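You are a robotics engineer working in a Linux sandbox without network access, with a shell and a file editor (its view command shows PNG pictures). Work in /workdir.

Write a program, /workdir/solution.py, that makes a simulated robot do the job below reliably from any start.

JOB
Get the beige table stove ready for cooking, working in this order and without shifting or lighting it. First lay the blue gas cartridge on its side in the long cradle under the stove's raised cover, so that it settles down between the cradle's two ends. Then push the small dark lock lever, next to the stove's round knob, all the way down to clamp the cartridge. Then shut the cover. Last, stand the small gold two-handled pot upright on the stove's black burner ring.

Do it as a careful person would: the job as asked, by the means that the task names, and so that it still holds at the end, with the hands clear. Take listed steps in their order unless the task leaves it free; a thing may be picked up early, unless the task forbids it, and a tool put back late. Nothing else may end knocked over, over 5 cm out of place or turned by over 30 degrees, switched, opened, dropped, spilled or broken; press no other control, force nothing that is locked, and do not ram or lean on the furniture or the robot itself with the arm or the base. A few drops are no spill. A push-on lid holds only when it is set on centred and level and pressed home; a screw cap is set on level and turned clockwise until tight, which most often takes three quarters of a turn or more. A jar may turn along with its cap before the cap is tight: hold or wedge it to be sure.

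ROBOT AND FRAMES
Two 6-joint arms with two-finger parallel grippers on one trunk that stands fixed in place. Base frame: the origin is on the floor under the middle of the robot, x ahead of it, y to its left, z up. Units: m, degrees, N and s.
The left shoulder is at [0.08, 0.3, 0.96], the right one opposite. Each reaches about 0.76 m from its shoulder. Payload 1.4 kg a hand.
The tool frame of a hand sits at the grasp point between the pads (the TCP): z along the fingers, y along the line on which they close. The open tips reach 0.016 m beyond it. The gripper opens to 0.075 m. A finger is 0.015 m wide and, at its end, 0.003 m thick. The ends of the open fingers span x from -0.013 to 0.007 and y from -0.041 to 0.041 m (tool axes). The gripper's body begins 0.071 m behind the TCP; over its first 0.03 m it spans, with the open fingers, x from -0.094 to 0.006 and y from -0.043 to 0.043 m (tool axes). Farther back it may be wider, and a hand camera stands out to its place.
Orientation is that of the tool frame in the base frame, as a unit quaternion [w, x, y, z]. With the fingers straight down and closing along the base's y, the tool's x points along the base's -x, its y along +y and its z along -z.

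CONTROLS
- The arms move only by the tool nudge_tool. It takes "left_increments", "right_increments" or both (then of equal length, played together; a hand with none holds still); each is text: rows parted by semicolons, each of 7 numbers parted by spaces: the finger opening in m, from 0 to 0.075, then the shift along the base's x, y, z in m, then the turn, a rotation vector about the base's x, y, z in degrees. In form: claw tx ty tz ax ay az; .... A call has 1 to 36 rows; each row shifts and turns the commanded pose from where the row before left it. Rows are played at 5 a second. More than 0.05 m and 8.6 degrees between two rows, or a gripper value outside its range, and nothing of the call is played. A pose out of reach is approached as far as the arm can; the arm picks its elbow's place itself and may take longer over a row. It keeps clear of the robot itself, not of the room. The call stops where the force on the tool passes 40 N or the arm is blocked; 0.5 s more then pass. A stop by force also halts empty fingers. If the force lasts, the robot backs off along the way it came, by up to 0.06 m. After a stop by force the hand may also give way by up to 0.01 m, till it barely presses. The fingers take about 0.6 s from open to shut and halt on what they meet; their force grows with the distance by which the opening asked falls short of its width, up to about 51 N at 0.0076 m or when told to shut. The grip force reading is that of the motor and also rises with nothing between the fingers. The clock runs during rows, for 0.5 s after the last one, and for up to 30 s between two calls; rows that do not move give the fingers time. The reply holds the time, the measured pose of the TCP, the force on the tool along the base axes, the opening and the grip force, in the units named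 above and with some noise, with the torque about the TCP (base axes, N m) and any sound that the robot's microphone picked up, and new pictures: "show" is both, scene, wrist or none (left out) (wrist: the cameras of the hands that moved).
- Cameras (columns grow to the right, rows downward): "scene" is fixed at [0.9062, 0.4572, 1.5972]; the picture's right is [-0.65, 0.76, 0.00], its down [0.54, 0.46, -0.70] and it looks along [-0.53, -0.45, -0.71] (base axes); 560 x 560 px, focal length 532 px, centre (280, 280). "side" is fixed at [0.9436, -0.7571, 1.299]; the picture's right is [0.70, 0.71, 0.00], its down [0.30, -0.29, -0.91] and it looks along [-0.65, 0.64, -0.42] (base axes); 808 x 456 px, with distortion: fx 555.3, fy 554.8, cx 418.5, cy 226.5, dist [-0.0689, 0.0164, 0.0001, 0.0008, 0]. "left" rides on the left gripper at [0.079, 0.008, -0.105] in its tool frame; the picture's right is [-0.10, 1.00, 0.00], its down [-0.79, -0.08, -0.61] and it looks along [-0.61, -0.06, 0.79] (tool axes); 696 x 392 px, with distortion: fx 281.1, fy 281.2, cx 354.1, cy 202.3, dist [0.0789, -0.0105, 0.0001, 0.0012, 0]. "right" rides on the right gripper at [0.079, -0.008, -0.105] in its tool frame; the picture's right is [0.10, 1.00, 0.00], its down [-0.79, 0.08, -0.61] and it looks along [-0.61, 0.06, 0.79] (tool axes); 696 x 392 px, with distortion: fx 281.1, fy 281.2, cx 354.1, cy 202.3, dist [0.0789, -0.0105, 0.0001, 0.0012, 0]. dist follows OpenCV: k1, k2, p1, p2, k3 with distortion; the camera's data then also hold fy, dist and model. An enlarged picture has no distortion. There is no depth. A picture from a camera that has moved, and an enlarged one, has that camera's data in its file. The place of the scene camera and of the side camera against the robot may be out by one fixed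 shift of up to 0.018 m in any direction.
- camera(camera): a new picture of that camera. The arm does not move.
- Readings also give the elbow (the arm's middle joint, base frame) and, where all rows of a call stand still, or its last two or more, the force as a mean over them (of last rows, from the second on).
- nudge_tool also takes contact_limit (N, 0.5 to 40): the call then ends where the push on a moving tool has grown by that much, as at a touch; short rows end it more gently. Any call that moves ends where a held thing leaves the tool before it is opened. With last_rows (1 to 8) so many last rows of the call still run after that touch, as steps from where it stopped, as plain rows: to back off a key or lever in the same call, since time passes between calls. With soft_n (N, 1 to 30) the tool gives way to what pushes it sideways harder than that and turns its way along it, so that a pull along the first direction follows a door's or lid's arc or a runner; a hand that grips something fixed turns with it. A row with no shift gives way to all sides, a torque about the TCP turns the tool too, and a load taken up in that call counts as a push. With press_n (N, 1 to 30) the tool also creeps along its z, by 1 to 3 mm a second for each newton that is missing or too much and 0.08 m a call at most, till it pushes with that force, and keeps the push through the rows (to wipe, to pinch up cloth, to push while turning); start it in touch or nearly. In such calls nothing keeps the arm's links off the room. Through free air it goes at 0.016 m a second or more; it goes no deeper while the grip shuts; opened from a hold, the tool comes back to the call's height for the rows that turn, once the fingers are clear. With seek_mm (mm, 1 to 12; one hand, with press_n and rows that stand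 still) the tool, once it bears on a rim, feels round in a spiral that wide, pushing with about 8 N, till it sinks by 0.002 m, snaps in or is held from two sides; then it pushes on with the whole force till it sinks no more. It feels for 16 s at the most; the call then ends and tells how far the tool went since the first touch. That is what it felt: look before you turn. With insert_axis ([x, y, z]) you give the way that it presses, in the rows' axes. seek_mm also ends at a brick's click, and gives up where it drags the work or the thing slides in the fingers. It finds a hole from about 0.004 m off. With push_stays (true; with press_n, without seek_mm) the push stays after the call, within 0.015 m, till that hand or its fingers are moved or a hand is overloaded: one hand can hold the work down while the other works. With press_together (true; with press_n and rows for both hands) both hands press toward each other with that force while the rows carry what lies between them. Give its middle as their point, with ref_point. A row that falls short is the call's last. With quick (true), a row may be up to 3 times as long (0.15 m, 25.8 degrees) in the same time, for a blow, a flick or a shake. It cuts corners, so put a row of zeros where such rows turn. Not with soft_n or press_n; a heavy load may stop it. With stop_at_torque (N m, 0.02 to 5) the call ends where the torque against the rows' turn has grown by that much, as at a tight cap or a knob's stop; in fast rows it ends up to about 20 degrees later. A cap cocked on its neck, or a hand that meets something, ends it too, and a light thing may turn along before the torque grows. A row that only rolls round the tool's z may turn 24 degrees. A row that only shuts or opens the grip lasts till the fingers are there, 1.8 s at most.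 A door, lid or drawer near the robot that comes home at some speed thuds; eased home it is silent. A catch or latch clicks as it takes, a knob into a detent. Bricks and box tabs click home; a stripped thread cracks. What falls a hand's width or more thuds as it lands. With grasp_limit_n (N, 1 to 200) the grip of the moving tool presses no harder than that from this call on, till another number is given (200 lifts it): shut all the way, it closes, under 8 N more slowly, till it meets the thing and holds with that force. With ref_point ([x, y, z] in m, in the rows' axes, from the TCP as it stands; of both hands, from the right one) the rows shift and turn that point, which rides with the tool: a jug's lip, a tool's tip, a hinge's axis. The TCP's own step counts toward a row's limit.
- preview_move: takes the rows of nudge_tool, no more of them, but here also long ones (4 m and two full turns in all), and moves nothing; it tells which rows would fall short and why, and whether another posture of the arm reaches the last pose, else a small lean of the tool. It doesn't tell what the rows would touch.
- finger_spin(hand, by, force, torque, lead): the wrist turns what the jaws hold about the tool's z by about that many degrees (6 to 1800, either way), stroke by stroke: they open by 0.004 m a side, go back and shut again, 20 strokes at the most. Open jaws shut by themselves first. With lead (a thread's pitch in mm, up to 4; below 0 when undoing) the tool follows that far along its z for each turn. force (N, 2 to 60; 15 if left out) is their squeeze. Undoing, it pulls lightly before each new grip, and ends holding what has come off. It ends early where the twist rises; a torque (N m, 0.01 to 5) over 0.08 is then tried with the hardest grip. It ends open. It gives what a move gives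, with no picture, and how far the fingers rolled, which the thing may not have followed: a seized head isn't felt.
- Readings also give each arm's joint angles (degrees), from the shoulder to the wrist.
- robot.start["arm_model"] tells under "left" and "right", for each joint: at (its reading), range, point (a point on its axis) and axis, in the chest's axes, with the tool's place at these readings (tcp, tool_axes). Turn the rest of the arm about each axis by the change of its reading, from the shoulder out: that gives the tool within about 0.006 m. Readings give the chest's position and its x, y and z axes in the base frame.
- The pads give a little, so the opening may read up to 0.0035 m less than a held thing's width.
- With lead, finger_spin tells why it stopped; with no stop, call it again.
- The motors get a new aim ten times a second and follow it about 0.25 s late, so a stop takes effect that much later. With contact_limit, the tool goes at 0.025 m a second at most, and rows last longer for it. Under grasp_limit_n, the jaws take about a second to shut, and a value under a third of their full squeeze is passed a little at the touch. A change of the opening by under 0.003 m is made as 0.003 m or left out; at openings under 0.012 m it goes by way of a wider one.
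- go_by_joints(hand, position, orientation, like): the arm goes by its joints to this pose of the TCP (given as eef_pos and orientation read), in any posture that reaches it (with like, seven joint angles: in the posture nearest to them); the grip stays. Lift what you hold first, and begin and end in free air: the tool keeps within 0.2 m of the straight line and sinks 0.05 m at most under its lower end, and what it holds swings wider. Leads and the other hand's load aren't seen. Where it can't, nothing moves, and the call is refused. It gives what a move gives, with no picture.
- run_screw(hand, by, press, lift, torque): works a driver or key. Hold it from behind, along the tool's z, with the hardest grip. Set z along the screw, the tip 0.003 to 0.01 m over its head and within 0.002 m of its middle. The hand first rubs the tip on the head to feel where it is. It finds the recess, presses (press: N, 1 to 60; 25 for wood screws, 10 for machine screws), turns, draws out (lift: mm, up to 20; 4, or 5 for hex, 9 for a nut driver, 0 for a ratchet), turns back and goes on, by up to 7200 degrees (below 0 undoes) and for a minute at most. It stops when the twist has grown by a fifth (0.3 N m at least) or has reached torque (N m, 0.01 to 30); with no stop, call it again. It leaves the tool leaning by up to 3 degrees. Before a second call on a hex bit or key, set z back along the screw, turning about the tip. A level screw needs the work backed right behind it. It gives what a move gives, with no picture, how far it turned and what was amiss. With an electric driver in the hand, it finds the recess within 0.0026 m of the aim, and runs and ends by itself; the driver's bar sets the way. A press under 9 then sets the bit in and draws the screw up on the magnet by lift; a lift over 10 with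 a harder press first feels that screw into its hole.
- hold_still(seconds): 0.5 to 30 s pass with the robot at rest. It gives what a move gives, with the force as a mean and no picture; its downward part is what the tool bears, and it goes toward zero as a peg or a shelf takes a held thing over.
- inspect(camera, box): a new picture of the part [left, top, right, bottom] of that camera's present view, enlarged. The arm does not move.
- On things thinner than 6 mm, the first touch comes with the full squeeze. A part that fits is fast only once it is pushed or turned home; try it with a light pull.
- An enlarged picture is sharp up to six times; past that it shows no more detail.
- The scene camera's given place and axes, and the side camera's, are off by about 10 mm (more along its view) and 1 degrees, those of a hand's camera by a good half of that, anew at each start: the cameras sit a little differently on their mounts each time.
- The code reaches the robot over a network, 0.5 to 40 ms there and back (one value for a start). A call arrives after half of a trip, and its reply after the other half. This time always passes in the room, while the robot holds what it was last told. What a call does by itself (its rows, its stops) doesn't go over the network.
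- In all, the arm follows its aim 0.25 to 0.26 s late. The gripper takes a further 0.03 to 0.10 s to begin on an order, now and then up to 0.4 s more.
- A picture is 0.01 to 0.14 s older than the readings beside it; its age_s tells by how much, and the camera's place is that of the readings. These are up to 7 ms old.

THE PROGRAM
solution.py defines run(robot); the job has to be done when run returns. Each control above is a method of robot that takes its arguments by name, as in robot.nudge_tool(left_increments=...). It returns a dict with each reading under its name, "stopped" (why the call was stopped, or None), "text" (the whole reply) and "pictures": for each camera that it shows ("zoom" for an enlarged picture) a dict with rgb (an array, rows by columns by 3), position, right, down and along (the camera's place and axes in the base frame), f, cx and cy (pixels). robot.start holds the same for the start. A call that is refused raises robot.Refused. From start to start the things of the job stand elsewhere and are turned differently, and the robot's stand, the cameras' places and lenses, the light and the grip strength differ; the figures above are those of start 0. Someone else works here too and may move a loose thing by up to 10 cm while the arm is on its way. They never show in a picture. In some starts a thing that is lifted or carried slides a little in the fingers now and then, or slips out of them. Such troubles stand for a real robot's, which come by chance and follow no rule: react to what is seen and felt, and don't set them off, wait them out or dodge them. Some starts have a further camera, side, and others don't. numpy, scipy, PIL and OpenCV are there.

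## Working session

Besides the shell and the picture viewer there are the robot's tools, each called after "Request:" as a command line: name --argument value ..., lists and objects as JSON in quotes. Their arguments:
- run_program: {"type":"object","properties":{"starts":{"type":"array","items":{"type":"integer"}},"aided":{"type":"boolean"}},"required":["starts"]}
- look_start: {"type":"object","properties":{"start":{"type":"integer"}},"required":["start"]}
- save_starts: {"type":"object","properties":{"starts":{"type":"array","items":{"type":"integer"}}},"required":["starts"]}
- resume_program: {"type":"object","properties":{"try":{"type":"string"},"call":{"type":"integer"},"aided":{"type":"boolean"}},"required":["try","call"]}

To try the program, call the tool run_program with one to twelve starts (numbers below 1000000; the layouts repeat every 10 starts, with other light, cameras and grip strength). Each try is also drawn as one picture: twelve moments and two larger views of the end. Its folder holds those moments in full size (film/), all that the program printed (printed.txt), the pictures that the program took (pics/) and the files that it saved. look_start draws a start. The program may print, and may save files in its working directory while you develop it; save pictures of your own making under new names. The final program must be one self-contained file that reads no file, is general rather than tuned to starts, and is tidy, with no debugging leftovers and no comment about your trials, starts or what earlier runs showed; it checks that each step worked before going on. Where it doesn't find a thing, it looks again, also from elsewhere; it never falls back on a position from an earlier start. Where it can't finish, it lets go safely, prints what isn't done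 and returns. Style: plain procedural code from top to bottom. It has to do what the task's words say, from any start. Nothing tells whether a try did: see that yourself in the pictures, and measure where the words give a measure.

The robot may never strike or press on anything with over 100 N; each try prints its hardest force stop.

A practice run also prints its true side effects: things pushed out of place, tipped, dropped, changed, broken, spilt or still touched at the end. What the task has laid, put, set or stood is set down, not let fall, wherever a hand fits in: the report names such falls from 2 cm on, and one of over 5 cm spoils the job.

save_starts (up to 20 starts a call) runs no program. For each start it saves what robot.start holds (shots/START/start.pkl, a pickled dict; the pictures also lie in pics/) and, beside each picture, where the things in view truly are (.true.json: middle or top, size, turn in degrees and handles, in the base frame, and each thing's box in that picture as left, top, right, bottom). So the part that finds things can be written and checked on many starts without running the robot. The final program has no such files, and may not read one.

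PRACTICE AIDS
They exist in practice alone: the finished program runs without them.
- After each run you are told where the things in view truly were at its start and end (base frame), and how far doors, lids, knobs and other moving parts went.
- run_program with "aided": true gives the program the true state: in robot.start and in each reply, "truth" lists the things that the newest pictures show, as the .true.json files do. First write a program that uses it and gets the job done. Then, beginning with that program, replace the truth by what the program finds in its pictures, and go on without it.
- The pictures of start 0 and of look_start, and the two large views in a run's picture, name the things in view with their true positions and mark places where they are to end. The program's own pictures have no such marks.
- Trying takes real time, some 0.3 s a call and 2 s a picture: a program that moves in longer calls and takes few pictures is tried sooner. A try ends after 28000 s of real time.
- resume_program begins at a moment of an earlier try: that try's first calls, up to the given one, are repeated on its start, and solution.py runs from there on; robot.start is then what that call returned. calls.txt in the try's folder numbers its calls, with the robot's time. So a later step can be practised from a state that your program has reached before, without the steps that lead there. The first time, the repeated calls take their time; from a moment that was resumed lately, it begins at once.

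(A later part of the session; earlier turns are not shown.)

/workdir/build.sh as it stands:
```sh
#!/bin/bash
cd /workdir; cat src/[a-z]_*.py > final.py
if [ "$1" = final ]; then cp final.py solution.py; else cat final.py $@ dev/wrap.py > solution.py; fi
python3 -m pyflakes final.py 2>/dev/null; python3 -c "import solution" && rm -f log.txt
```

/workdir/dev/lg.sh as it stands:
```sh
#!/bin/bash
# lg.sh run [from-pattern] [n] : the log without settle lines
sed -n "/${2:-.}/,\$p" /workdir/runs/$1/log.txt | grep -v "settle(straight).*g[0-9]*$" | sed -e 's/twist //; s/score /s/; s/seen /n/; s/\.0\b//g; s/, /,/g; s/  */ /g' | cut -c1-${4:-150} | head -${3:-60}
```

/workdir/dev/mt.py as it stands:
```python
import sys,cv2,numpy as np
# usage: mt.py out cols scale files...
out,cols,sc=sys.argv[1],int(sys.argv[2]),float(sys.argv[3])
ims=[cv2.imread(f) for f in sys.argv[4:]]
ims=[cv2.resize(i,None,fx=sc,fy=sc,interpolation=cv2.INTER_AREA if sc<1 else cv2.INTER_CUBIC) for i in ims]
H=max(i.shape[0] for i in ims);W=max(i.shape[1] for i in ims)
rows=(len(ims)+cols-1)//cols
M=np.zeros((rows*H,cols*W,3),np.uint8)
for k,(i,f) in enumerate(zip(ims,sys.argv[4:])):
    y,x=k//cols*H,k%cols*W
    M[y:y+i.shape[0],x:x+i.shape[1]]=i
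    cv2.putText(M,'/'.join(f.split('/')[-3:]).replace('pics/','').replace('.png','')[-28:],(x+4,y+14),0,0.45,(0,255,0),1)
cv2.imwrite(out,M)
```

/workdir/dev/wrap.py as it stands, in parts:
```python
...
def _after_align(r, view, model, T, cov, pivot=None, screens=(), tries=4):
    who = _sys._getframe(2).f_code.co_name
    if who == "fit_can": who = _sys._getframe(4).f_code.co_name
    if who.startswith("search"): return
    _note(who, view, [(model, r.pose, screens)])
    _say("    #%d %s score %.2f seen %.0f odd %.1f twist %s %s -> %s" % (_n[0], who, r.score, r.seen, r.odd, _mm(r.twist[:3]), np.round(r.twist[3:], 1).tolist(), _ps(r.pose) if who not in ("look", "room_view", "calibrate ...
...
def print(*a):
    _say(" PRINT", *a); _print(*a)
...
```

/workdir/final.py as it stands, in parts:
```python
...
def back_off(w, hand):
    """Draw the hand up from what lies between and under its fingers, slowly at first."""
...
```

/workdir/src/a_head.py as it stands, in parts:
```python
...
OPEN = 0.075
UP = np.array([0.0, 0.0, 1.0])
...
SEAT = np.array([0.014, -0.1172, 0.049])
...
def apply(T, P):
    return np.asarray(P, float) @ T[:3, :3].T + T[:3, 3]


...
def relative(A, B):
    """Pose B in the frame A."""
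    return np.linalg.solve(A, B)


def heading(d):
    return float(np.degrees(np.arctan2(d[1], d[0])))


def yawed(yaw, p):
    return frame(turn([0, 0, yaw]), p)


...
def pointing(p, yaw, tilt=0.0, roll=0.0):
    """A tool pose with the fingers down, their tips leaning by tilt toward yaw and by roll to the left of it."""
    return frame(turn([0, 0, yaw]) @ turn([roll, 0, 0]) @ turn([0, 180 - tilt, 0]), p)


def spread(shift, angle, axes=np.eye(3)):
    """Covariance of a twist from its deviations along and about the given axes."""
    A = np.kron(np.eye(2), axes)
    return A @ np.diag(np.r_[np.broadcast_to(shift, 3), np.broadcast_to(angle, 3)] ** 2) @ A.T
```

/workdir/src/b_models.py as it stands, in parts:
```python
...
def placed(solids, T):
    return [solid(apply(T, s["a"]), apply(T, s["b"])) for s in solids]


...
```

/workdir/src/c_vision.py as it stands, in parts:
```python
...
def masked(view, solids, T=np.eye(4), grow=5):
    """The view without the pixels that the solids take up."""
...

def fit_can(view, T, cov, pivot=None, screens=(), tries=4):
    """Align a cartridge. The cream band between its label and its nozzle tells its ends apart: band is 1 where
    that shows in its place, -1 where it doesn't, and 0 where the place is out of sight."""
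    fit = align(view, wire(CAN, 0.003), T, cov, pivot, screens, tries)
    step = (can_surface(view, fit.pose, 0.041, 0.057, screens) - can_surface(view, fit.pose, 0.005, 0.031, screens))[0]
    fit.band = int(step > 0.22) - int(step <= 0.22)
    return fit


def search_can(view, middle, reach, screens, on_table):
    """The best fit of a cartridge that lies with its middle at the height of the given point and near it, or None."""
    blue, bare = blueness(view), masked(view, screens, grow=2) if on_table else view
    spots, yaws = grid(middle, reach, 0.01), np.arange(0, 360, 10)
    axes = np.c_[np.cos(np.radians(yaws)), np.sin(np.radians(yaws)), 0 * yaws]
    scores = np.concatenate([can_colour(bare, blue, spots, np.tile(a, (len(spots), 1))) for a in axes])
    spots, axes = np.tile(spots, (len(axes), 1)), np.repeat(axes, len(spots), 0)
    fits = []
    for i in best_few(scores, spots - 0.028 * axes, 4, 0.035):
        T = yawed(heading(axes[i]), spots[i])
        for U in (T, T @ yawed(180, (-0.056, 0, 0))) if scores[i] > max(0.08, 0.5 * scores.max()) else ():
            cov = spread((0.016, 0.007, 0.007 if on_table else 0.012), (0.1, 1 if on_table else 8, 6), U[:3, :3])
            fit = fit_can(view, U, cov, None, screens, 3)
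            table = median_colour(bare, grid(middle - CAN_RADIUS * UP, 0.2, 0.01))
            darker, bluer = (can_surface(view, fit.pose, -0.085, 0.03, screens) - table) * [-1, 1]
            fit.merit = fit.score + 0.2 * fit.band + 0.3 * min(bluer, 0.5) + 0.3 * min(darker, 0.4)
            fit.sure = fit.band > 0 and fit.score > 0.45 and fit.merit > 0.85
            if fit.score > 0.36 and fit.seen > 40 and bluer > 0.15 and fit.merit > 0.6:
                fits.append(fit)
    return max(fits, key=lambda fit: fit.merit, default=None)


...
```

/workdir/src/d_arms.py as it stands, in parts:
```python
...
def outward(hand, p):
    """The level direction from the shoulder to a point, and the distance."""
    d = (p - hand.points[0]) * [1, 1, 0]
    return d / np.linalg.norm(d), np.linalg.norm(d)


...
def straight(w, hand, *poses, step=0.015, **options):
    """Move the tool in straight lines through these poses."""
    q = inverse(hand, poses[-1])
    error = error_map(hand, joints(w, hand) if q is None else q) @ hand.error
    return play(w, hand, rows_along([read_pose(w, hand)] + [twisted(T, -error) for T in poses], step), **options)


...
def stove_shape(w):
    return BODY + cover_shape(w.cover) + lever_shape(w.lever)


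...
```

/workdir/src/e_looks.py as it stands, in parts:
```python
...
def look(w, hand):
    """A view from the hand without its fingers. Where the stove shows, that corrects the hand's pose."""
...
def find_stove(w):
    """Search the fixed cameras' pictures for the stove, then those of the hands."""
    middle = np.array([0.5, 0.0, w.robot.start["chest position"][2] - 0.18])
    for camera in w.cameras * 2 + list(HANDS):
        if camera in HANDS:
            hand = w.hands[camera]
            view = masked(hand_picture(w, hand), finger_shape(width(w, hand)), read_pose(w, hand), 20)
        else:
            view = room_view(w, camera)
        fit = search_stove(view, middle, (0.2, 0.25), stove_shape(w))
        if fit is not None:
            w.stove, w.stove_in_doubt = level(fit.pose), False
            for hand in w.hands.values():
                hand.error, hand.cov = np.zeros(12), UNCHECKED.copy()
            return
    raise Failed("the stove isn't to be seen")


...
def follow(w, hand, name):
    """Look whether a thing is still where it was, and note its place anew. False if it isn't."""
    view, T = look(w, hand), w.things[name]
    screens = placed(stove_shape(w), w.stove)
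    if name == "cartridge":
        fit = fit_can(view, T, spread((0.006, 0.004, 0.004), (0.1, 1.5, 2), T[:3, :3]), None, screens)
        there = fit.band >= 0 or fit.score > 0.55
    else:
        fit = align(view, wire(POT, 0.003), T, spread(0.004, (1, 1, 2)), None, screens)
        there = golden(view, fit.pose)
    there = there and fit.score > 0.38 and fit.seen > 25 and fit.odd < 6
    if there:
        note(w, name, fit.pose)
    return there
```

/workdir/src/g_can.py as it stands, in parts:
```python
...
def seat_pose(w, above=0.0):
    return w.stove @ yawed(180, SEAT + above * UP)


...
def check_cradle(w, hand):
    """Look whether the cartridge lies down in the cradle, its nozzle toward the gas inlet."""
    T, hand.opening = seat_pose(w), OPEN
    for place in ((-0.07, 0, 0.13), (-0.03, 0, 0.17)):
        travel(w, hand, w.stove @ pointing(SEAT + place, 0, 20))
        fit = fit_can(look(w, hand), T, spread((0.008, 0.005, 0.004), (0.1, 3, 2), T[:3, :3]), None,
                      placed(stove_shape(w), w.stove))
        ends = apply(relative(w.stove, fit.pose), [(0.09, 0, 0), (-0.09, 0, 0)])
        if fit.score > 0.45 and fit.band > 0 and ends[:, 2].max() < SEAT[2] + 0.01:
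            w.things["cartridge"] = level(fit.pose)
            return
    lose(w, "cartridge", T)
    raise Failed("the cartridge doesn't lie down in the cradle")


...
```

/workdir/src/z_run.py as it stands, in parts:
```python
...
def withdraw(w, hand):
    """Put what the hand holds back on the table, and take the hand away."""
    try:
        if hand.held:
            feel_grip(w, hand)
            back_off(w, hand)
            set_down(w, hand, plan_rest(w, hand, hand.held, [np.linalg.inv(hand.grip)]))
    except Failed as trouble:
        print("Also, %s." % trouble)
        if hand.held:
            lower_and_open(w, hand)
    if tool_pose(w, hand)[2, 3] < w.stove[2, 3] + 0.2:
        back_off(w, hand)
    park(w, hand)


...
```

```bash
cd /workdir && cat > dev/sub.py <<'E'
def sub(f,a,b):
    f='/workdir/src/'+f; s=open(f).read(); assert s.count(a)==1,(f,a,s.count(a)); open(f,'w').write(s.replace(a,b))
E
python3 - <<'E'
exec(open('/workdir/dev/sub.py').read())
sub('z_run.py','w.stove[2, 3] + 0.2:','w.stove[2, 3] + 0.23:')
sub('g_can.py','''        fit = fit_can(look(w, hand), T, spread((0.008, 0.005, 0.004), (0.1, 3, 2), T[:3, :3]), None,
                      placed(stove_shape(w), w.stove))
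        ends = apply(relative(w.stove, fit.pose), [(0.09, 0, 0), (-0.09, 0, 0)])
        if fit.score > 0.45 and fit.band > 0 and ends[:, 2].max() < SEAT[2] + 0.01:
''','''        view, screens = look(w, hand), placed(stove_shape(w), w.stove)
        fit, reverse = (fit_can(view, U, cov, screens) for U in (T, T @ yawed(180, (0, 0, 0))))
        right_way = fit.score + 0.2 * fit.band > reverse.score + 0.2 * reverse.band
        ends = apply(relative(w.stove, fit.pose), [(0.09, 0, 0), (-0.09, 0, 0)])
        if fit.score > 0.45 and right_way and ends[:, 2].max() < SEAT[2] + 0.01:
''')
sub('g_can.py','''    T, hand.opening = seat_pose(w), OPEN
''','''    T, hand.opening = seat_pose(w), OPEN
    cov = spread((0.008, 0.005, 0.004), (0.1, 3, 2), T[:3, :3])
''')
sub('c_vision.py','def fit_can(view, T, cov, pivot=None, screens=(), tries=4):','def fit_can(view, T, cov, screens, tries=4):')
sub('c_vision.py','T, cov, pivot, screens, tries)\n    step','T, cov, None, screens, tries)\n    step')
sub('c_vision.py','fit_can(view, U, cov, None, screens, 3)','fit_can(view, U, cov, screens, 3)')
sub('e_looks.py','T[:3, :3]), None, screens)\n        there = fit.band','T[:3, :3]), screens)\n        there = fit.band')
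sub('e_looks.py','''            hand = w.hands[camera]
            view = masked(''','''            hand = w.hands[camera]
            if not hand.held:
                out = outward(hand, middle)[0]
                back_off(w, hand)
                straight(w, hand, pointing(hand.points[0] * [1, 1, 0] + 0.25 * out + (middle[2] + 0.28) * UP,
                                           heading(out), 35), step=0.025)
            view = masked(''')
E
sed -i 's/if who == "fit_can": who = _sys._getframe(4).f_code.co_name/if who == "fit_can": who = _sys._getframe(4).f_code.co_name\n    if who == "<genexpr>": who = "check_cradle"/' dev/wrap.py; ./build.sh
```

```text
(no output)
```

Request:
run_program --starts '[21,22,25,27,28,29]'

```text
start 21: the program ran to its end; ended at 199 s after 115 calls; force stops 0; side effects: none; picture: runs/011_start21/film.png
truly, at the start (base frame, m): gas cartridge middle [0.452, -0.247, 0.813], turned -101.0 degrees; cartridge bay top [0.433, -0.065, 0.796], turned -90.0 degrees; cartridge lock lever middle [0.275, -0.034, 0.834], slid to 0.0 (shut 0.0, open 0.028); cartridge cover middle [0.422, -0.153, 0.891], turned to 115.0 degrees (shut 0.0, open 115.0); small pot middle [0.396, 0.389, 0.818], turned -15.0 degrees; table stove ring top [0.422, 0.1, 0.895], turned -90.0 degrees; table stove middle [0.422, 0.052, 0.837], turned -90.0 degrees; table stove gas inlet middle [0.326, -0.065, 0.829], slid to -0.0 (shut 0.0, open 0.009); lettuce leaf middle [0.64, -0.33, 0.79], turned -10.0 degrees; table stove knob middle [0.278, -0.08, 0.822], turned to 0.0 degrees (shut 0.0, open 150.0); basket middle [0.64, -0.385, 0.8], turned -90.0 degrees; cartridge clamp plate middle [0.544, -0.065, 0.825], slid to 0.0 (shut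 0.0, open 0.028); steel rice bowl middle [0.595, 0.485, 0.808], turned -90.0 degrees; lettuce leaf middle [0.641, -0.435, 0.787], turned -10.0 degrees; chilli pouch middle [0.63, -0.14, 0.79], turned 0.0 degrees; kelp pouch middle [0.63, -0.14, 0.783], turned 0.0 degrees
truly, at the end (base frame, m): gas cartridge middle [0.422, -0.06, 0.851], turned -83.0 degrees; cartridge lock lever middle [0.275, -0.033, 0.806], slid to 0.0279 (shut 0.0, open 0.028); cartridge cover middle [0.422, -0.088, 0.893], turned to 32.9 degrees (shut 0.0, open 115.0); small pot middle [0.396, 0.389, 0.818], turned -15.0 degrees; table stove ring top [0.422, 0.1, 0.895], turned -90.0 degrees; table stove gas inlet middle [0.325, -0.065, 0.829], slid to -0.0 (shut 0.0, open 0.009); table stove middle [0.422, 0.053, 0.837], turned -90.0 degrees; steel rice bowl middle [0.595, 0.485, 0.808], turned -90.0 degrees; cartridge clamp plate middle [0.516, -0.065, 0.825], slid to 0.0279 (shut 0.0, open 0.028); floor fan vanes middle [0.012, -0.686, 0.99], turned to 0.0 degrees (shut 0.0, open 180.0)
truly, parts that move: cartridge lock lever slides from 0 (shut) to 28 (open) mm: 0 at the start, 0 to 28 on the way, 27.9 at the end; cartridge cover turns from 0 (shut) to 115 (open) degrees: 115 at the start, 32.8 to 115 on the way, 32.9 at the end; table stove gas inlet slides from 0 (shut) to 9 (open) mm: -0 at the start, -0 to -0 on the way, -0 at the end; table stove knob turns from 0 (shut) to 150 (open) degrees: 0 at the start, 0 to 0 on the way, 0 at the end; cartridge clamp plate slides from 0 (shut) to 28 (open) mm: 0 at the start, 0 to 28 on the way, 27.9 at the end; floor fan vanes turns from 0 (shut) to 180 (open) degrees: 0 at the start, 0 to 0 on the way, 0 at the end
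Trouble: the right hand can't reach the place.
Trouble: the right hand can't reach the place.
Trouble: the right hand can't reach the place.
Trouble: the right hand can't reach the place.
Not done: shut the cover; stand the pot on the burner ring.

start 22: the program ran to its end; ended at 428 s after 228 calls; force stops 0; side effects: none; picture: runs/011_start22/film.png
truly, at the start (base frame, m): gas cartridge middle [0.5, -0.33, 0.813], turned 125.0 degrees; cartridge bay top [0.483, -0.115, 0.796], turned -90.0 degrees; cartridge lock lever middle [0.325, -0.084, 0.834], slid to 0.0 (shut 0.0, open 0.028); cartridge cover middle [0.472, -0.203, 0.891], turned to 115.0 degrees (shut 0.0, open 115.0); small pot middle [0.449, 0.32, 0.818], turned -116.0 degrees; table stove ring top [0.472, 0.05, 0.895], turned -90.0 degrees; table stove middle [0.472, 0.002, 0.837], turned -90.0 degrees; steel rice bowl middle [0.645, 0.435, 0.808], turned -90.0 degrees; rice measure middle [0.64, 0.57, 0.815], turned -90.0 degrees; rice cooker cook key middle [0.747, 0.48, 0.842], slid to -0.0 (shut 0.0, open 0.002); lettuce leaf middle [0.691, -0.485, 0.787], turned -10.0 degrees; table stove gas inlet middle [0.376, -0.115, 0.829], slid to -0.0 (shut 0.0, open 0.009); basket middle [0.69, -0.435, 0.8], turned -90.0 degrees; table stove knob middle [0.328, -0.13, 0.822], turned to 0.0 degrees (shut 0.0, open 150.0); lettuce leaf middle [0.69, -0.38, 0.79], turned -10.0 degrees
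truly, at the end (base frame, m): gas cartridge middle [0.47, -0.117, 0.829], turned -90.0 degrees; cartridge bay top [0.483, -0.115, 0.796], turned -90.0 degrees; cartridge lock lever middle [0.325, -0.084, 0.806], slid to 0.0278 (shut 0.0, open 0.028); cartridge cover middle [0.472, -0.122, 0.87], turned to -0.0 degrees (shut 0.0, open 115.0); small pot middle [0.467, 0.054, 0.933], turned 111.0 degrees; table stove ring top [0.472, 0.05, 0.895], turned -90.0 degrees; table stove knob middle [0.329, -0.13, 0.822], turned to 0.0 degrees (shut 0.0, open 150.0); table stove gas inlet middle [0.372, -0.115, 0.829], slid to 0.0037 (shut 0.0, open 0.009); table stove middle [0.472, 0.002, 0.837], turned -90.0 degrees; cartridge clamp plate middle [0.566, -0.115, 0.825], slid to 0.0278 (shut 0.0, open 0.028)
truly, parts that move: cartridge lock lever slides from 0 (shut) to 28 (open) mm: 0 at the start, 0 to 28 on the way, 27.8 at the end; cartridge cover turns from 0 (shut) to 115 (open) degrees: 115 at the start, -0 to 115 on the way, -0 at the end; rice cooker cook key slides from 0 (shut) to 2 (open) mm: -0 at the start, -0 to -0 on the way, -0 at the end; table stove gas inlet slides from 0 (shut) to 9 (open) mm: -0 at the start, -0 to 3.9 on the way, 3.7 at the end; table stove knob turns from 0 (shut) to 150 (open) degrees: 0 at the start, 0 to 0 on the way, 0 at the end; cartridge clamp plate slides from 0 (shut) to 28 (open) mm: 0 at the start, 0 to 28 on the way, 27.8 at the end; floor fan vanes turns from 0 (shut) to 180 (open) degrees: 0 at the start, 0 to 0 on the way, 0 at the end
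Trouble: the right hand was stopped on its way.
Also, the cartridge slipped out of the fingers.
Trouble: the pot has moved.
Trouble: the pot has moved.
Trouble: the left hand was stopped on its way.
Also, the pot slipped out of the fingers.
The stove is ready for cooking.

start 25: the program ran to its end; ended at 288 s after 171 calls; force stops 0; side effects: none; picture: runs/011_start25/film.png
truly, at the start (base frame, m): gas cartridge middle [0.503, -0.29, 0.813], turned -130.0 degrees; cartridge bay top [0.533, -0.115, 0.796], turned -90.0 degrees; cartridge lock lever middle [0.375, -0.084, 0.834], slid to 0.0 (shut 0.0, open 0.028); cartridge cover middle [0.522, -0.203, 0.891], turned to 115.0 degrees (shut 0.0, open 115.0); small pot middle [0.459, 0.349, 0.818], turned 163.0 degrees; table stove ring top [0.522, 0.05, 0.895], turned -90.0 degrees; table stove middle [0.522, 0.002, 0.837], turned -90.0 degrees; steel rice bowl middle [0.695, 0.435, 0.808], turned -90.0 degrees; rice measure middle [0.69, 0.57, 0.815], turned -90.0 degrees; table stove gas inlet middle [0.426, -0.115, 0.829], slid to -0.0 (shut 0.0, open 0.009); table stove knob middle [0.378, -0.13, 0.822], turned to 0.0 degrees (shut 0.0, open 150.0); rice cooker cook key middle [0.797, 0.48, 0.842], slid to -0.0 (shut 0.0, open 0.002)
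truly, at the end (base frame, m): gas cartridge middle [0.52, -0.116, 0.829], turned -90.0 degrees; cartridge bay top [0.533, -0.115, 0.796], turned -90.0 degrees; cartridge lock lever middle [0.375, -0.084, 0.806], slid to 0.0278 (shut 0.0, open 0.028); cartridge cover middle [0.522, -0.122, 0.87], turned to -0.0 degrees (shut 0.0, open 115.0); small pot middle [0.518, 0.052, 0.933], turned -162.0 degrees; table stove ring top [0.522, 0.05, 0.895], turned -90.0 degrees; table stove knob middle [0.379, -0.13, 0.822], turned to 0.0 degrees (shut 0.0, open 150.0); table stove gas inlet middle [0.422, -0.115, 0.829], slid to 0.0037 (shut 0.0, open 0.009)
truly, parts that move: cartridge lock lever slides from 0 (shut) to 28 (open) mm: 0 at the start, 0 to 28 on the way, 27.8 at the end; cartridge cover turns from 0 (shut) to 115 (open) degrees: 115 at the start, -0 to 115 on the way, -0 at the end; table stove gas inlet slides from 0 (shut) to 9 (open) mm: -0 at the start, -0 to 3.9 on the way, 3.7 at the end; table stove knob turns from 0 (shut) to 150 (open) degrees: 0 at the start, 0 to 0 on the way, 0 at the end; rice cooker cook key slides from 0 (shut) to 2 (open) mm: -0 at the start, -0 to -0 on the way, -0 at the end; cartridge clamp plate slides from 0 (shut) to 28 (open) mm: 0 at the start, 0 to 28 on the way, 27.8 at the end; rice cooker lid turns from 0 (shut) to 100 (open) degrees: -0 at the start, -0 to -0 on the way, -0 at the end
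Trouble: the pot has moved.
The stove is ready for cooking.

start 27: the program ran to its end; ended at 265 s after 146 calls; force stops 0; side effects: none; picture: runs/011_start27/film.png
truly, at the start (base frame, m): gas cartridge middle [0.471, -0.29, 0.813], turned 125.0 degrees; cartridge bay top [0.483, -0.115, 0.796], turned -90.0 degrees; cartridge lock lever middle [0.325, -0.084, 0.834], slid to 0.0 (shut 0.0, open 0.028); cartridge cover middle [0.472, -0.203, 0.891], turned to 115.0 degrees (shut 0.0, open 115.0); small pot middle [0.384, 0.359, 0.818], turned 91.0 degrees; table stove ring top [0.472, 0.05, 0.895], turned -90.0 degrees; table stove knob middle [0.328, -0.13, 0.822], turned to 0.0 degrees (shut 0.0, open 150.0); table stove gas inlet middle [0.376, -0.115, 0.829], slid to -0.0 (shut 0.0, open 0.009); cartridge clamp plate middle [0.594, -0.115, 0.825], slid to 0.0 (shut 0.0, open 0.028); table stove middle [0.472, 0.002, 0.837], turned -90.0 degrees; steel rice bowl middle [0.645, 0.435, 0.808], turned -90.0 degrees; lettuce leaf middle [0.69, -0.38, 0.79], turned -10.0 degrees; chilli pouch middle [0.68, -0.19, 0.79], turned 0.0 degrees; kelp pouch middle [0.68, -0.19, 0.783], turned 0.0 degrees; basket middle [0.69, -0.435, 0.8], turned -90.0 degrees; rice measure middle [0.64, 0.57, 0.815], turned -90.0 degrees
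truly, at the end (base frame, m): gas cartridge middle [0.47, -0.114, 0.829], turned -90.0 degrees; cartridge lock lever middle [0.325, -0.084, 0.806], slid to 0.0278 (shut 0.0, open 0.028); cartridge cover middle [0.472, -0.122, 0.87], turned to -0.0 degrees (shut 0.0, open 115.0); small pot middle [0.471, 0.054, 0.933], turned 88.0 degrees; table stove ring top [0.472, 0.05, 0.895], turned -90.0 degrees; table stove knob middle [0.328, -0.13, 0.822], turned to 0.0 degrees (shut 0.0, open 150.0); table stove gas inlet middle [0.372, -0.115, 0.829], slid to 0.0037 (shut 0.0, open 0.009); table stove middle [0.472, 0.002, 0.837], turned -90.0 degrees; cartridge clamp plate middle [0.566, -0.115, 0.825], slid to 0.0278 (shut 0.0, open 0.028); floor fan vanes middle [0.062, -0.736, 0.99], turned to 0.0 degrees (shut 0.0, open 180.0)
truly, parts that move: cartridge lock lever slides from 0 (shut) to 28 (open) mm: 0 at the start, 0 to 28 on the way, 27.8 at the end; cartridge cover turns from 0 (shut) to 115 (open) degrees: 115 at the start, -0 to 115 on the way, -0 at the end; table stove knob turns from 0 (shut) to 150 (open) degrees: 0 at the start, 0 to 0 on the way, 0 at the end; table stove gas inlet slides from 0 (shut) to 9 (open) mm: -0 at the start, -0 to 3.9 on the way, 3.7 at the end; cartridge clamp plate slides from 0 (shut) to 28 (open) mm: 0 at the start, 0 to 28 on the way, 27.8 at the end; floor fan vanes turns from 0 (shut) to 180 (open) degrees: 0 at the start, 0 to 0 on the way, 0 at the end
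The stove is ready for cooking.

start 28: the program ran to its end; ended at 264 s after 151 calls; force stops 0; side effects: none; picture: runs/011_start28/film.png
truly, at the start (base frame, m): gas cartridge middle [0.485, -0.345, 0.813], turned -174.0 degrees; cartridge bay top [0.483, -0.115, 0.796], turned -90.0 degrees; cartridge lock lever middle [0.325, -0.084, 0.834], slid to 0.0 (shut 0.0, open 0.028); cartridge cover middle [0.472, -0.203, 0.891], turned to 115.0 degrees (shut 0.0, open 115.0); small pot middle [0.394, 0.486, 0.818], turned -81.0 degrees; table stove ring top [0.472, 0.05, 0.895], turned -90.0 degrees; table stove middle [0.472, 0.002, 0.837], turned -90.0 degrees; steel rice bowl middle [0.645, 0.435, 0.808], turned -90.0 degrees; floor fan vanes middle [0.062, -0.736, 0.99], turned to 0.0 degrees (shut 0.0, open 180.0); rice measure middle [0.64, 0.57, 0.815], turned -90.0 degrees; rice cooker cook key middle [0.747, 0.48, 0.842], slid to -0.0 (shut 0.0, open 0.002); lettuce leaf middle [0.691, -0.485, 0.787], turned -10.0 degrees; table stove gas inlet middle [0.376, -0.115, 0.829], slid to -0.0 (shut 0.0, open 0.009); basket middle [0.69, -0.435, 0.8], turned -90.0 degrees; lettuce leaf middle [0.69, -0.38, 0.79], turned -10.0 degrees
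truly, at the end (base frame, m): gas cartridge middle [0.47, -0.117, 0.829], turned -90.0 degrees; cartridge lock lever middle [0.325, -0.084, 0.806], slid to 0.0278 (shut 0.0, open 0.028); cartridge cover middle [0.472, -0.203, 0.891], turned to 115.0 degrees (shut 0.0, open 115.0); small pot middle [0.469, 0.051, 0.933], turned -151.0 degrees; table stove ring top [0.472, 0.05, 0.895], turned -90.0 degrees; table stove knob middle [0.328, -0.13, 0.822], turned to 0.0 degrees (shut 0.0, open 150.0); table stove gas inlet middle [0.372, -0.115, 0.829], slid to 0.0038 (shut 0.0, open 0.009); cartridge clamp plate middle [0.566, -0.115, 0.825], slid to 0.0278 (shut 0.0, open 0.028); table stove middle [0.472, 0.003, 0.837], turned -90.0 degrees
truly, parts that move: cartridge lock lever slides from 0 (shut) to 28 (open) mm: 0 at the start, 0 to 28 on the way, 27.8 at the end; cartridge cover turns from 0 (shut) to 115 (open) degrees: 115 at the start, 115 to 115 on the way, 115 at the end; floor fan vanes turns from 0 (shut) to 180 (open) degrees: 0 at the start, 0 to 0 on the way, 0 at the end; rice cooker cook key slides from 0 (shut) to 2 (open) mm: -0 at the start, -0 to -0 on the way, -0 at the end; table stove gas inlet slides from 0 (shut) to 9 (open) mm: -0 at the start, -0 to 3.9 on the way, 3.8 at the end; cartridge clamp plate slides from 0 (shut) to 28 (open) mm: 0 at the start, 0 to 28 on the way, 27.8 at the end; table stove knob turns from 0 (shut) to 150 (open) degrees: 0 at the start, 0 to 0 on the way, 0 at the end
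The stove is ready for cooking.

start 29: the program ran to its end; ended at 206 s after 113 calls; force stops 0; side effects: none; picture: runs/011_start29/film.png
truly, at the start (base frame, m): gas cartridge middle [0.434, -0.301, 0.813], turned -136.0 degrees; cartridge bay top [0.483, -0.115, 0.796], turned -90.0 degrees; cartridge lock lever middle [0.325, -0.084, 0.834], slid to 0.0 (shut 0.0, open 0.028); cartridge cover middle [0.472, -0.203, 0.891], turned to 115.0 degrees (shut 0.0, open 115.0); small pot middle [0.415, 0.331, 0.818], turned -147.0 degrees; table stove ring top [0.472, 0.05, 0.895], turned -90.0 degrees; table stove knob middle [0.328, -0.13, 0.822], turned to 0.0 degrees (shut 0.0, open 150.0); table stove gas inlet middle [0.376, -0.115, 0.829], slid to -0.0 (shut 0.0, open 0.009); cartridge clamp plate middle [0.594, -0.115, 0.825], slid to 0.0 (shut 0.0, open 0.028); table stove middle [0.472, 0.002, 0.837], turned -90.0 degrees; steel rice bowl middle [0.645, 0.435, 0.808], turned -90.0 degrees; lettuce leaf middle [0.69, -0.38, 0.79], turned -10.0 degrees; chilli pouch middle [0.68, -0.19, 0.79], turned 0.0 degrees; kelp pouch middle [0.68, -0.19, 0.783], turned 0.0 degrees; basket middle [0.69, -0.435, 0.8], turned -90.0 degrees; lettuce leaf middle [0.691, -0.485, 0.787], turned -10.0 degrees
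truly, at the end (base frame, m): gas cartridge middle [0.47, -0.111, 0.829], turned -90.0 degrees; cartridge bay top [0.483, -0.115, 0.796], turned -90.0 degrees; cartridge lock lever middle [0.325, -0.084, 0.806], slid to 0.0278 (shut 0.0, open 0.028); cartridge cover middle [0.472, -0.122, 0.87], turned to -0.0 degrees (shut 0.0, open 115.0); small pot middle [0.468, 0.051, 0.933], turned -156.0 degrees; table stove ring top [0.472, 0.05, 0.895], turned -90.0 degrees; table stove knob middle [0.329, -0.13, 0.822], turned to 0.0 degrees (shut 0.0, open 150.0); table stove gas inlet middle [0.372, -0.115, 0.829], slid to 0.0037 (shut 0.0, open 0.009); table stove middle [0.472, 0.002, 0.837], turned -90.0 degrees; cartridge clamp plate middle [0.566, -0.115, 0.825], slid to 0.0278 (shut 0.0, open 0.028); steel rice bowl middle [0.645, 0.435, 0.808], turned -90.0 degrees
truly, parts that move: cartridge lock lever slides from 0 (shut) to 28 (open) mm: 0 at the start, 0 to 28 on the way, 27.8 at the end; cartridge cover turns from 0 (shut) to 115 (open) degrees: 115 at the start, -0 to 115 on the way, -0 at the end; table stove knob turns from 0 (shut) to 150 (open) degrees: 0 at the start, 0 to 0 on the way, 0 at the end; table stove gas inlet slides from 0 (shut) to 9 (open) mm: -0 at the start, -0 to 3.9 on the way, 3.7 at the end; cartridge clamp plate slides from 0 (shut) to 28 (open) mm: 0 at the start, 0 to 28 on the way, 27.8 at the end; floor fan vanes turns from 0 (shut) to 180 (open) degrees: 0 at the start, 0 to 0 on the way, 0 at the end; rice cooker cook key slides from 0 (shut) to 2 (open) mm: -0 at the start, -0 to -0 on the way, -0 at the end
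The stove is ready for cooking.
```

```bash
cd /workdir && python3 dev/sum.py 011; sed -n '/= take True/,$p' runs/011_start21/log.txt | sed -e 's/twist //; s/score /s/; s/seen /n/; s/\.0\b//g; s/, /,/g; s/  */ /g' | cut -c1-150 | head -62; dev/lg.sh 011_start28 lever_depth 14
```

```text
011_start21 | take, lever 0.028, cover 115.5, cover 34.5, <right hand can't reach the place.>, cover 34.5, <right hand can't reach the place.>, cover 34.5, <right hand can't reach the place.>, cover 34.5, <right hand can't reach the place.>, <Not done: shut the cover; stand the pot on the burner ring.> | min brate 0.60 look 0.51 ollow 0.66 _grip 0.44 radle 0.46
011_start22 | take, take, STOP@112.0  the held thing left the t, <right hand was stopped on its way.>, <Also, the cartridge slipped out of the fingers.>, take, lever 0.024, lever 0.028, cover 115.5, thud@245.3, cover 0.0, follow!, <pot has moved.>, follow!, <pot has moved.>, take, STOP@344.7  the held thing left the t, <left hand was stopped on its way.>, <Also, the pot slipped out of the fingers.>, take, <The stove is ready for cooking.> | min brate 0.68 look 0.54 ollow 0.51 _grip 0.45 radle 0.66 _ring 0.55
011_start25 | take, take, lever 0.028, cover 115.5, thud@179.5, cover 0.0, follow!, <pot has moved.>, take, <The stove is ready for cooking.> | min brate 0.62 look 0.50 ollow 0.19 _grip 0.49 radle 0.64 _ring 0.56
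011_start27 | take, take, lever 0.028, cover 115.5, thud@185.1, cover 0.0, take, <The stove is ready for cooking.> | min brate 0.65 look 0.46 ollow 0.49 _grip 0.53 radle 0.67 _ring 0.53
011_start28 | take, take, lever 0.028, cover 115.5, cover 0.0, take, <The stove is ready for cooking.> | min brate 0.70 look 0.48 ollow 0.54 _grip 0.48 radle 0.66 _ring 0.57
011_start29 | take, lever 0.028, cover 115.5, thud@138.0, cover 0.0, take, <The stove is ready for cooking.> | min brate 0.63 look 0.49 ollow 0.50 _grip 0.44 radle 0.62 _ring 0.55
 = take True
 t63.5 r take_can(straight) n5 d[-1.4,-15.9,43.8] -> [14,-316.3,62.7] h161.5 p-16.1 F[-6.1,1.1,-4.5] w0.0655 g58
 #15 look s0.61 n160 odd 1.1 [0.7,-1.8,0.7] [0.2,-0.1,-0.3] -> 
 #16 check_grip s0.68 n107 odd 0.2 [-0.2,-0.2,0.2] [0.1,0.2,0] -> [7.8,-313.8,63.1] h168.5 p2.8
 t66.8 r lay_in_cradle(travel) n3 d[-13.6,-18.1,12.3] -> [1,-332.9,75.8] h-179.8 p-19.7 F[2.6,-0.6,-5.3] w0.0655 g58
 t73.7 r lay_in_cradle(travel) n19 d[17.6,215.9,52.8] -> [23.2,-116.9,125] h-179.1 p-19.7 F[6.1,5.3,-1.7] w0.0655 g58
 #17 look s0.56 n220 odd 1.1 [3.2,2.5,0.2] [0.9,-0.1,-0.2] -> 
 #18 check_grip s0.64 n108 odd 0.3 [-0.9,0.1,-0.3] [0,0.6,0.1] -> [13.3,-119.6,125.7] h-179.1 p0.8
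 t76.3 r settle(straight) n1 d[0.7,2.3,-6.7] -> [19.7,-119.4,118.8] h-179.7 p-20.9 F[6,3.5,-2.3] w0.0655 g58
 t77.1 r settle(straight) n1 d[0.8,2.3,-0.2] -> [18.6,-117.8,118.3] h179.4 p-20.4 F[-4.4,-1.7,-4.9] w0.0655 g57
 t77.8 r settle(straight) n1 d[1.9,0.7,0.4] -> [19.5,-117.1,118.3] h179.5 p-20.5 F[-1.5,-1,-5.3] w0.0655 g58
 #19 look s0.55 n242 odd 0.4 [-0.2,-0.3,-0] [0.1,0.1,0] -> 
 #20 check_grip s0.64 n109 odd 0.1 [0,0,-0] [-0,0,0] -> [13.3,-116.8,118.7] h179.9 p-0.1
 t80.9 r settle(straight) n3 d[0.7,-0.4,-34.7] -> [25.4,-115.1,99] h178.9 p-22.2 F[-1.8,-0.1,0.5] w0.0655 g58
 t81.8 r settle(straight) n2 d[-5,-2.1,-15.2] -> [24.4,-115.4,95.7] h179.4 p-22 F[-3.1,-1.5,2.6] w0.0655 g58
 t82.6 r settle(straight) n1 d[-4,-1.8,-11.9] -> [21.7,-115.6,81.6] h-180 p-20.9 F[-0.9,0.6,2.7] w0.0655 g58
 #21 look s0.52 n216 odd 0.9 [-0.9,0.1,-1.3] [-0.2,0.2,-0.2] -> 
 #22 check_grip s0.44 n103 odd 2.1 [0,0.1,-5.2] [0.2,-6.7,0.2] -> [16.2,-115.7,77.1] h-179.2 p-7.3
 t85.2 r settle(straight) n2 d[-1.5,-1.6,-15.1] -> [21.9,-113.6,72.3] h179.9 p-15 F[-7.7,-2.7,3.7] w0.0651 g57
 t85.9 r settle(straight) n1 d[-0.8,-3.7,-4.4] -> [21.9,-114,72.2] h179.8 p-14 F[-4.9,-1.2,5] w0.0651 g57
 t86.6 r settle(straight) n1 d[-0.8,-3.3,-4.2] -> [22,-114.2,72] h179.8 p-13.9 F[-4.8,-0.4,6.1] w0.0651 g56
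 t87.4 r settle(straight) n1 d[-0.9,-3.1,-9.5] -> [22,-115.1,71.7] h179.6 p-14.1 F[2.2,3.7,11.6] w0.0651 g57
 t88.1 r settle(straight) n1 d[-0.9,-2.2,-9.2] -> [21.6,-115.1,71] h179.2 p-14 F[0.3,2.3,15] w0.0651 g56
 t88.8 r settle(straight) n1 d[-0.5,-2.2,-8.5] -> [21.5,-115.1,70.7] h179.3 p-14 F[-0.5,1.9,17.5] w0.0651 g56
 t90 r let_go(set_grip) n3 d[0,0,0] -> [23.9,-118.6,56.5] h178.7 p-13.9 F[-0.3,2.5,10.6] w0.0667 g0
 t91.5 r back_off(straight) n5 d[0.1,0.2,40] -> [19.9,-122.3,65.8] h178.3 p-12.6 F[-3.8,-1,-0.7] w0.0679 g0
 t93.1 r back_off(straight) n5 d[4.1,4.1,65.6] -> [18.8,-128.7,121.1] h178.5 p-12 F[2.6,1.6,-1.6] w0.0683 g0
 t94.5 r check_cradle(travel) n4 d[-74.3,11,58.3] -> [-53,-118.9,184.7] h-179.6 p-20.2 F[4.9,4.1,1.4] w0.0749 g0
 #23 look s0.63 n696 odd 0.7 [-1.1,1.6,0.9] [0.1,0.3,-0] -> 
 #24 check_cradle s0.46 n215 odd 2.7 [2.8,-7.3,4.8] [0,-5,1.6] -> [16.7,-124.6,53.8] h-178.4 p-5
 band 1
 #25 check_cradle s0.48 n203 odd 3.6 [20.1,-6.8,7.3] [-0,0.3,2.6] -> [34,-124.2,56.3] h2.6 p-0.3
 band -1
 t98.3 r check_cradle(travel) n3 d[36,3.5,35.8] -> [-16.8,-115.8,222.7] h179.6 p-21 F[-6.8,-5.5,-4.7] w0.0749 g0
 #26 look s0.60 n675 odd 1 [1.4,-1.6,-0.5] [-0,0.2,-0.2] -> 
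 #27 check_cradle s0.55 n123 odd 1.7 [0.3,-7.3,-0.2] [0,-1.2,1.5] -> [14.2,-124.5,48.8] h-178.5 p-1.2
 band 0
 #28 check_cradle s0.47 n157 odd 3.1 [19.6,-6.8,3] [0,-0.7,1.7] -> [33.6,-124.2,52] h1.7 p0.7
 band -1
 t105.1 r lock_lever(travel) n18 d[-134.5,30.2,-91.9] -> [-153.3,-86.6,127.5] h-90.9 p0.7 F[1.8,3.9,0.2] w0.0749 g0
 t106.6 r lock_lever(set_grip) n3 d[0,0,0] -> [-153.4,-86.6,127.9] h-90.5 p0.8 F[1.2,1.6,-0.5] w0.0000 g41
 #29 look s0.57 n524 odd 0.9 [-2.1,2.2,3.3] [0.6,-0.2,0.5] -> 
 t109.3 r settle(straight) n2 d[-2.4,2.9,-19.2] -> [-153,-85.5,107.6] h-90.1 p-0.4 F[1.5,2.8,1.9] w0.0000 g41
 t110 r settle(straight) n1 d[-0.7,-0.3,-2.2] -> [-153.2,-85.9,106.1] h-89.9 p-0.2 F[1.3,2.2,1.1] w0.0000 g41
 #30 look s0.58 n505 odd 0.5 [-0.4,0.4,-0.3] [0.1,-0.1,0] -> 
 t112.8 r settle(straight) n2 d[-1,0.5,-24] -> [-153.7,-85.5,86.2] h-89.8 p-0.3 F[0.6,-0.1,2.9] w0.0000 g42
 t113.6 r settle(straight) n1 d[-0.1,-0.3,-3.8] -> [-153.9,-86.1,82] h-89.9 p-0 F[-0.6,-2.3,3.2] w0.0000 g42
 t115.5 r lock_lever(press_down) n7 d[0,0,-27.7] -> [-154.1,-85.4,58.2] h-89.8 p0 F[-0.8,-2.7,4.3] w0.0000 g41
 t116.7 r lock_lever(press_down) n3 d[0,0,-11] -> [-153.8,-85.7,46.8] h-89.8 p0.1 F[0.1,0,4.1] w0.0000 g41
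 t117.6 r lock_lever(press_down) n2 d[0,0,-6] -> [-153.3,-85.3,43.6] h-89.8 p0.2 F[-0.1,1.3,6] w0.0000 g41
 t118.5 r lock_lever(press_down) n2 d[0,0,-6] -> [-153.1,-85.5,43.2] h-89.8 p0.3 F[-3.6,-0.1,9.2] w0.0000 g41
 t120.2 r lock_lever(press_down) n6 d[0,0,50.8] -> [-155.3,-88.9,73.3] h-89.8 p1.3 F[-0.7,0.3,-3.1] w0.0000 g42
 t122 r lock_lever(travel) n5 d[-54.8,-7.4,53.1] -> [-206.5,-91.1,130.8] h-116 p-15.3 F[2.6,5.7,0.1] w0.0749 g0
 #31 look s0.60 n771 odd 0.4 [0.4,-0,-0.8] [-0,0.1,-0.2] -> 
 = lever_depth 0.028
 t127.6 r shut_cover(travel) n12 d[119.4,-27.8,76.2] -> [-90.6,-119.1,209.6] h-179.9 p-20.3 F[-4.3,-3.4,-3.3] w0.0749 g0
 #33 look s0.62 n845 odd 0.8 [1.9,-1.7,-1.6] [-0.4,0.3,-0.4] -> 
 = cover_angle 115.5
 t131.6 r lead_cover(travel) n5 d[16.3,-127.2,-6] -> [-74.2,-244.4,204.2] h174 p-29 F[4,3.2,2.9] w0.0749 g0
 t132.9 r lead_cover(set_grip) n3 d[0,0,0] -> [-75.5,-244,203.3] h174.1 p-29 F[3,0.6,1.5] w0.0343 g0
 #35 look s0.66 n684 odd 1.3 [0.7,2.5,-0.7] [-0.5,-0.6,0.4] -> 
 t135.7 r settle(straight) n2 d[0.3,8.6,-17.6] -> [-76.6,-238.5,187.5] h174.2 p-29.3 F[2.6,-0.1,2.4] w0.0343 g0
 = lever_depth 0.028
 t166.7 r shut_cover(travel) n12 d[119,-21.8,78.3] -> [-90.6,-120.4,211.7] h-179.7 p-20.1 F[-6.9,-3.6,-4.3] w0.0750 g0
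 #42 look s0.67 n954 odd 0.6 [0.5,-0.6,0.4] [-0.2,0.2,-0.5] -> 
 = cover_angle 115.5
 t171.2 r lead_cover(travel) n5 d[14.3,-121.2,-7.4] -> [-73.6,-242.7,202.7] h173.7 p-28.5 F[3.6,0.6,1.7] w0.0750 g0
 t172.5 r lead_cover(set_grip) n3 d[0,0,0] -> [-73.6,-243.1,202.6] h173.9 p-28.6 F[2.4,1.6,1.2] w0.0338 g0
 #44 look s0.72 n761 odd 1 [0.5,3.1,-0.7] [-0.1,-0.3,0.3] -> 
 #45 look s0.72 n797 odd 0.8 [-0.3,0.9,0.1] [0,-0.1,0.2] -> 
 t182.6 r lead_cover(straight) n10 d[1.6,66.8,16.2] -> [-75.2,-161.6,179.1] h-171.8 p-29.5 F[-5.9,-5,-3.6] w0.0338 g0
 t185.2 r lead_cover(straight) n10 d[0.4,46,-23.3] -> [-75.5,-114.7,155.2] h-162.9 p-24.9 F[-3.1,-4,-1.2] w0.0338 g0
 t186.9 r lead_cover(straight) n6 d[-0.3,21.5,-33.7] -> [-76.8,-93.2,122.3] h-162.9 p-24.3 F[-3,-4.6,0.8] w0.0338 g0
 t188.5 r lead_cover(straight) n5 d[0.9,5.7,-20.8] -> [-73.6,-84.9,103.9] h-163.5 p-26.3 F[0.8,-1.6,1.8] w0.0338 g0
 t190.6 r lead_cover(straight) n8 d[-2.2,22.1,3.9] -> [-78.7,-70.6,107.2] h-162.3 p-24.1 F[-2.6,-5.5,0] w0.0338 g0
 t191.9 r lead_cover(straight) n4 d[0,0,50] -> [-77.5,-65.8,146.4] h-162.2 p-23.9 F[-1.7,-1.7,-2.7] w0.0338 g0
```

```bash
cd /workdir && rm -f v.png && python3 dev/mt.py v.png 2 0.85 runs/011_start21/d020_*.jpg runs/011_start21/d021_*.jpg runs/011_start21/d022_*.jpg runs/011_start21/d024_*.jpg runs/011_start21/d027_*.jpg runs/011_start28/d047_*.jpg; sed -n '/= cover_angle 115/,/cover_angle 0/p' runs/011_start28/log.txt | grep -v "^ *#" | sed -e 's/\.0\b//g; s/, /,/g; s/  */ /g' | cut -c1-150 | sed -n '3,8p;15,20p'; grep "#4[67]" runs/011_start28/log.txt
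```

```text
 t172.5 r lead_cover(set_grip) n3 d[0,0,0] -> [-73.6,-243.1,202.6] h173.9 p-28.6 F[2.4,1.6,1.2] w0.0338 g0
 t175.5 r settle(straight) n2 d[-1.8,8,-17.3] -> [-76.8,-237.2,187.3] h174.5 p-29.4 F[3.4,-0.3,1.8] w0.0338 g0
 t178.6 r settle(straight) n2 d[0.6,7,-24.9] -> [-75.7,-231.2,166.8] h174 p-30.8 F[3.1,0.9,2.8] w0.0338 g0
 t179.3 r settle(straight) n1 d[-0.3,0.2,-4.4] -> [-78.1,-230.9,157.7] h174.6 p-28.9 F[-2.9,-0.4,-0.7] w0.0338 g0
 t180.1 r settle(straight) n1 d[2.2,0,4.5] -> [-76.7,-230.6,159.8] h174.6 p-29.1 F[-1,0.3,-1] w0.0338 g0
 t182.6 r lead_cover(straight) n10 d[1.6,66.8,16.2] -> [-75.2,-161.6,179.1] h-171.8 p-29.5 F[-5.9,-5,-3.6] w0.0338 g0
 = cover_angle 0
    #46 look score 0.61 seen 659 odd 1.3 twist [-0.6, -4.1, 2.8] [-0.2, 0.4, -0.2] -> 
```

View /workdir/v.png

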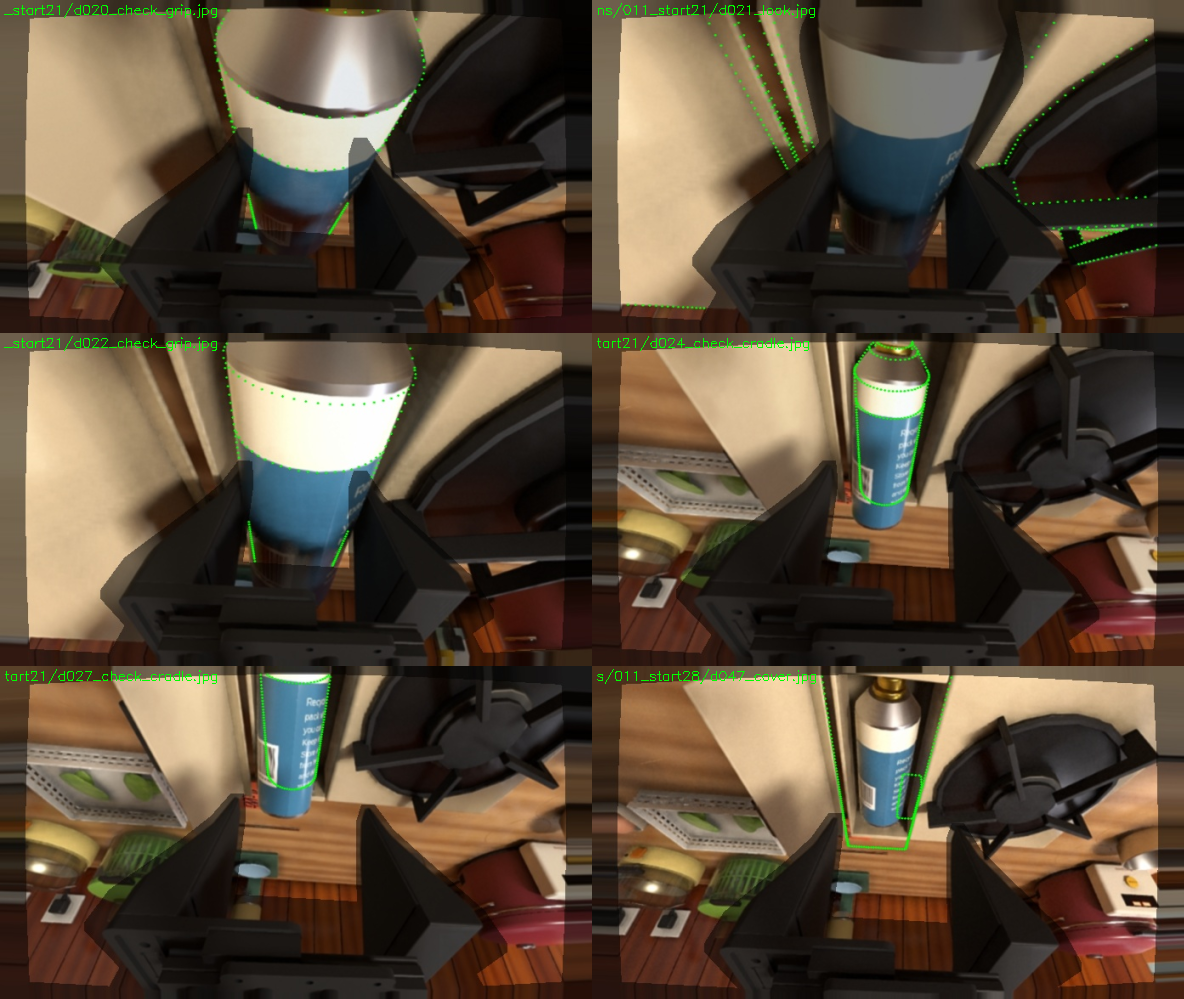

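```bash
cd /workdir && awk '$2>72 && $2<86' runs/011_start21/calls.txt; awk '$2>171 && $2<184' runs/011_start28/calls.txt; cat > solution.py <<'E'
def run(robot):
    print(robot.start["right_eef_pos"], robot.start["right_orientation"])
    for cam in ("right","side","scene"):
        r=robot.camera(camera=cam)
        for t in r["truth"] if isinstance(r["truth"],list) else r["truth"].get("things",r["truth"]):
            if isinstance(t,dict) and t["name"] in ("gas cartridge",): print(cam,t)
    r=robot.inspect(camera="side",box=[250,100,550,330])
E
```

```text
39 73.7 s nudge_tool
40 74.4 s nudge_tool
41 76.3 s nudge_tool
42 77.1 s nudge_tool
43 77.8 s nudge_tool
44 78.5 s nudge_tool
45 80.9 s nudge_tool
46 81.8 s nudge_tool
47 82.6 s nudge_tool
48 83.3 s nudge_tool
49 85.2 s nudge_tool
50 85.9 s nudge_tool
104 171.2 s nudge_tool
105 172.5 s nudge_tool
106 173.2 s nudge_tool
107 175.5 s nudge_tool
108 176.2 s nudge_tool
109 178.6 s nudge_tool
110 179.3 s nudge_tool
111 180.1 s nudge_tool
112 182.6 s nudge_tool
```

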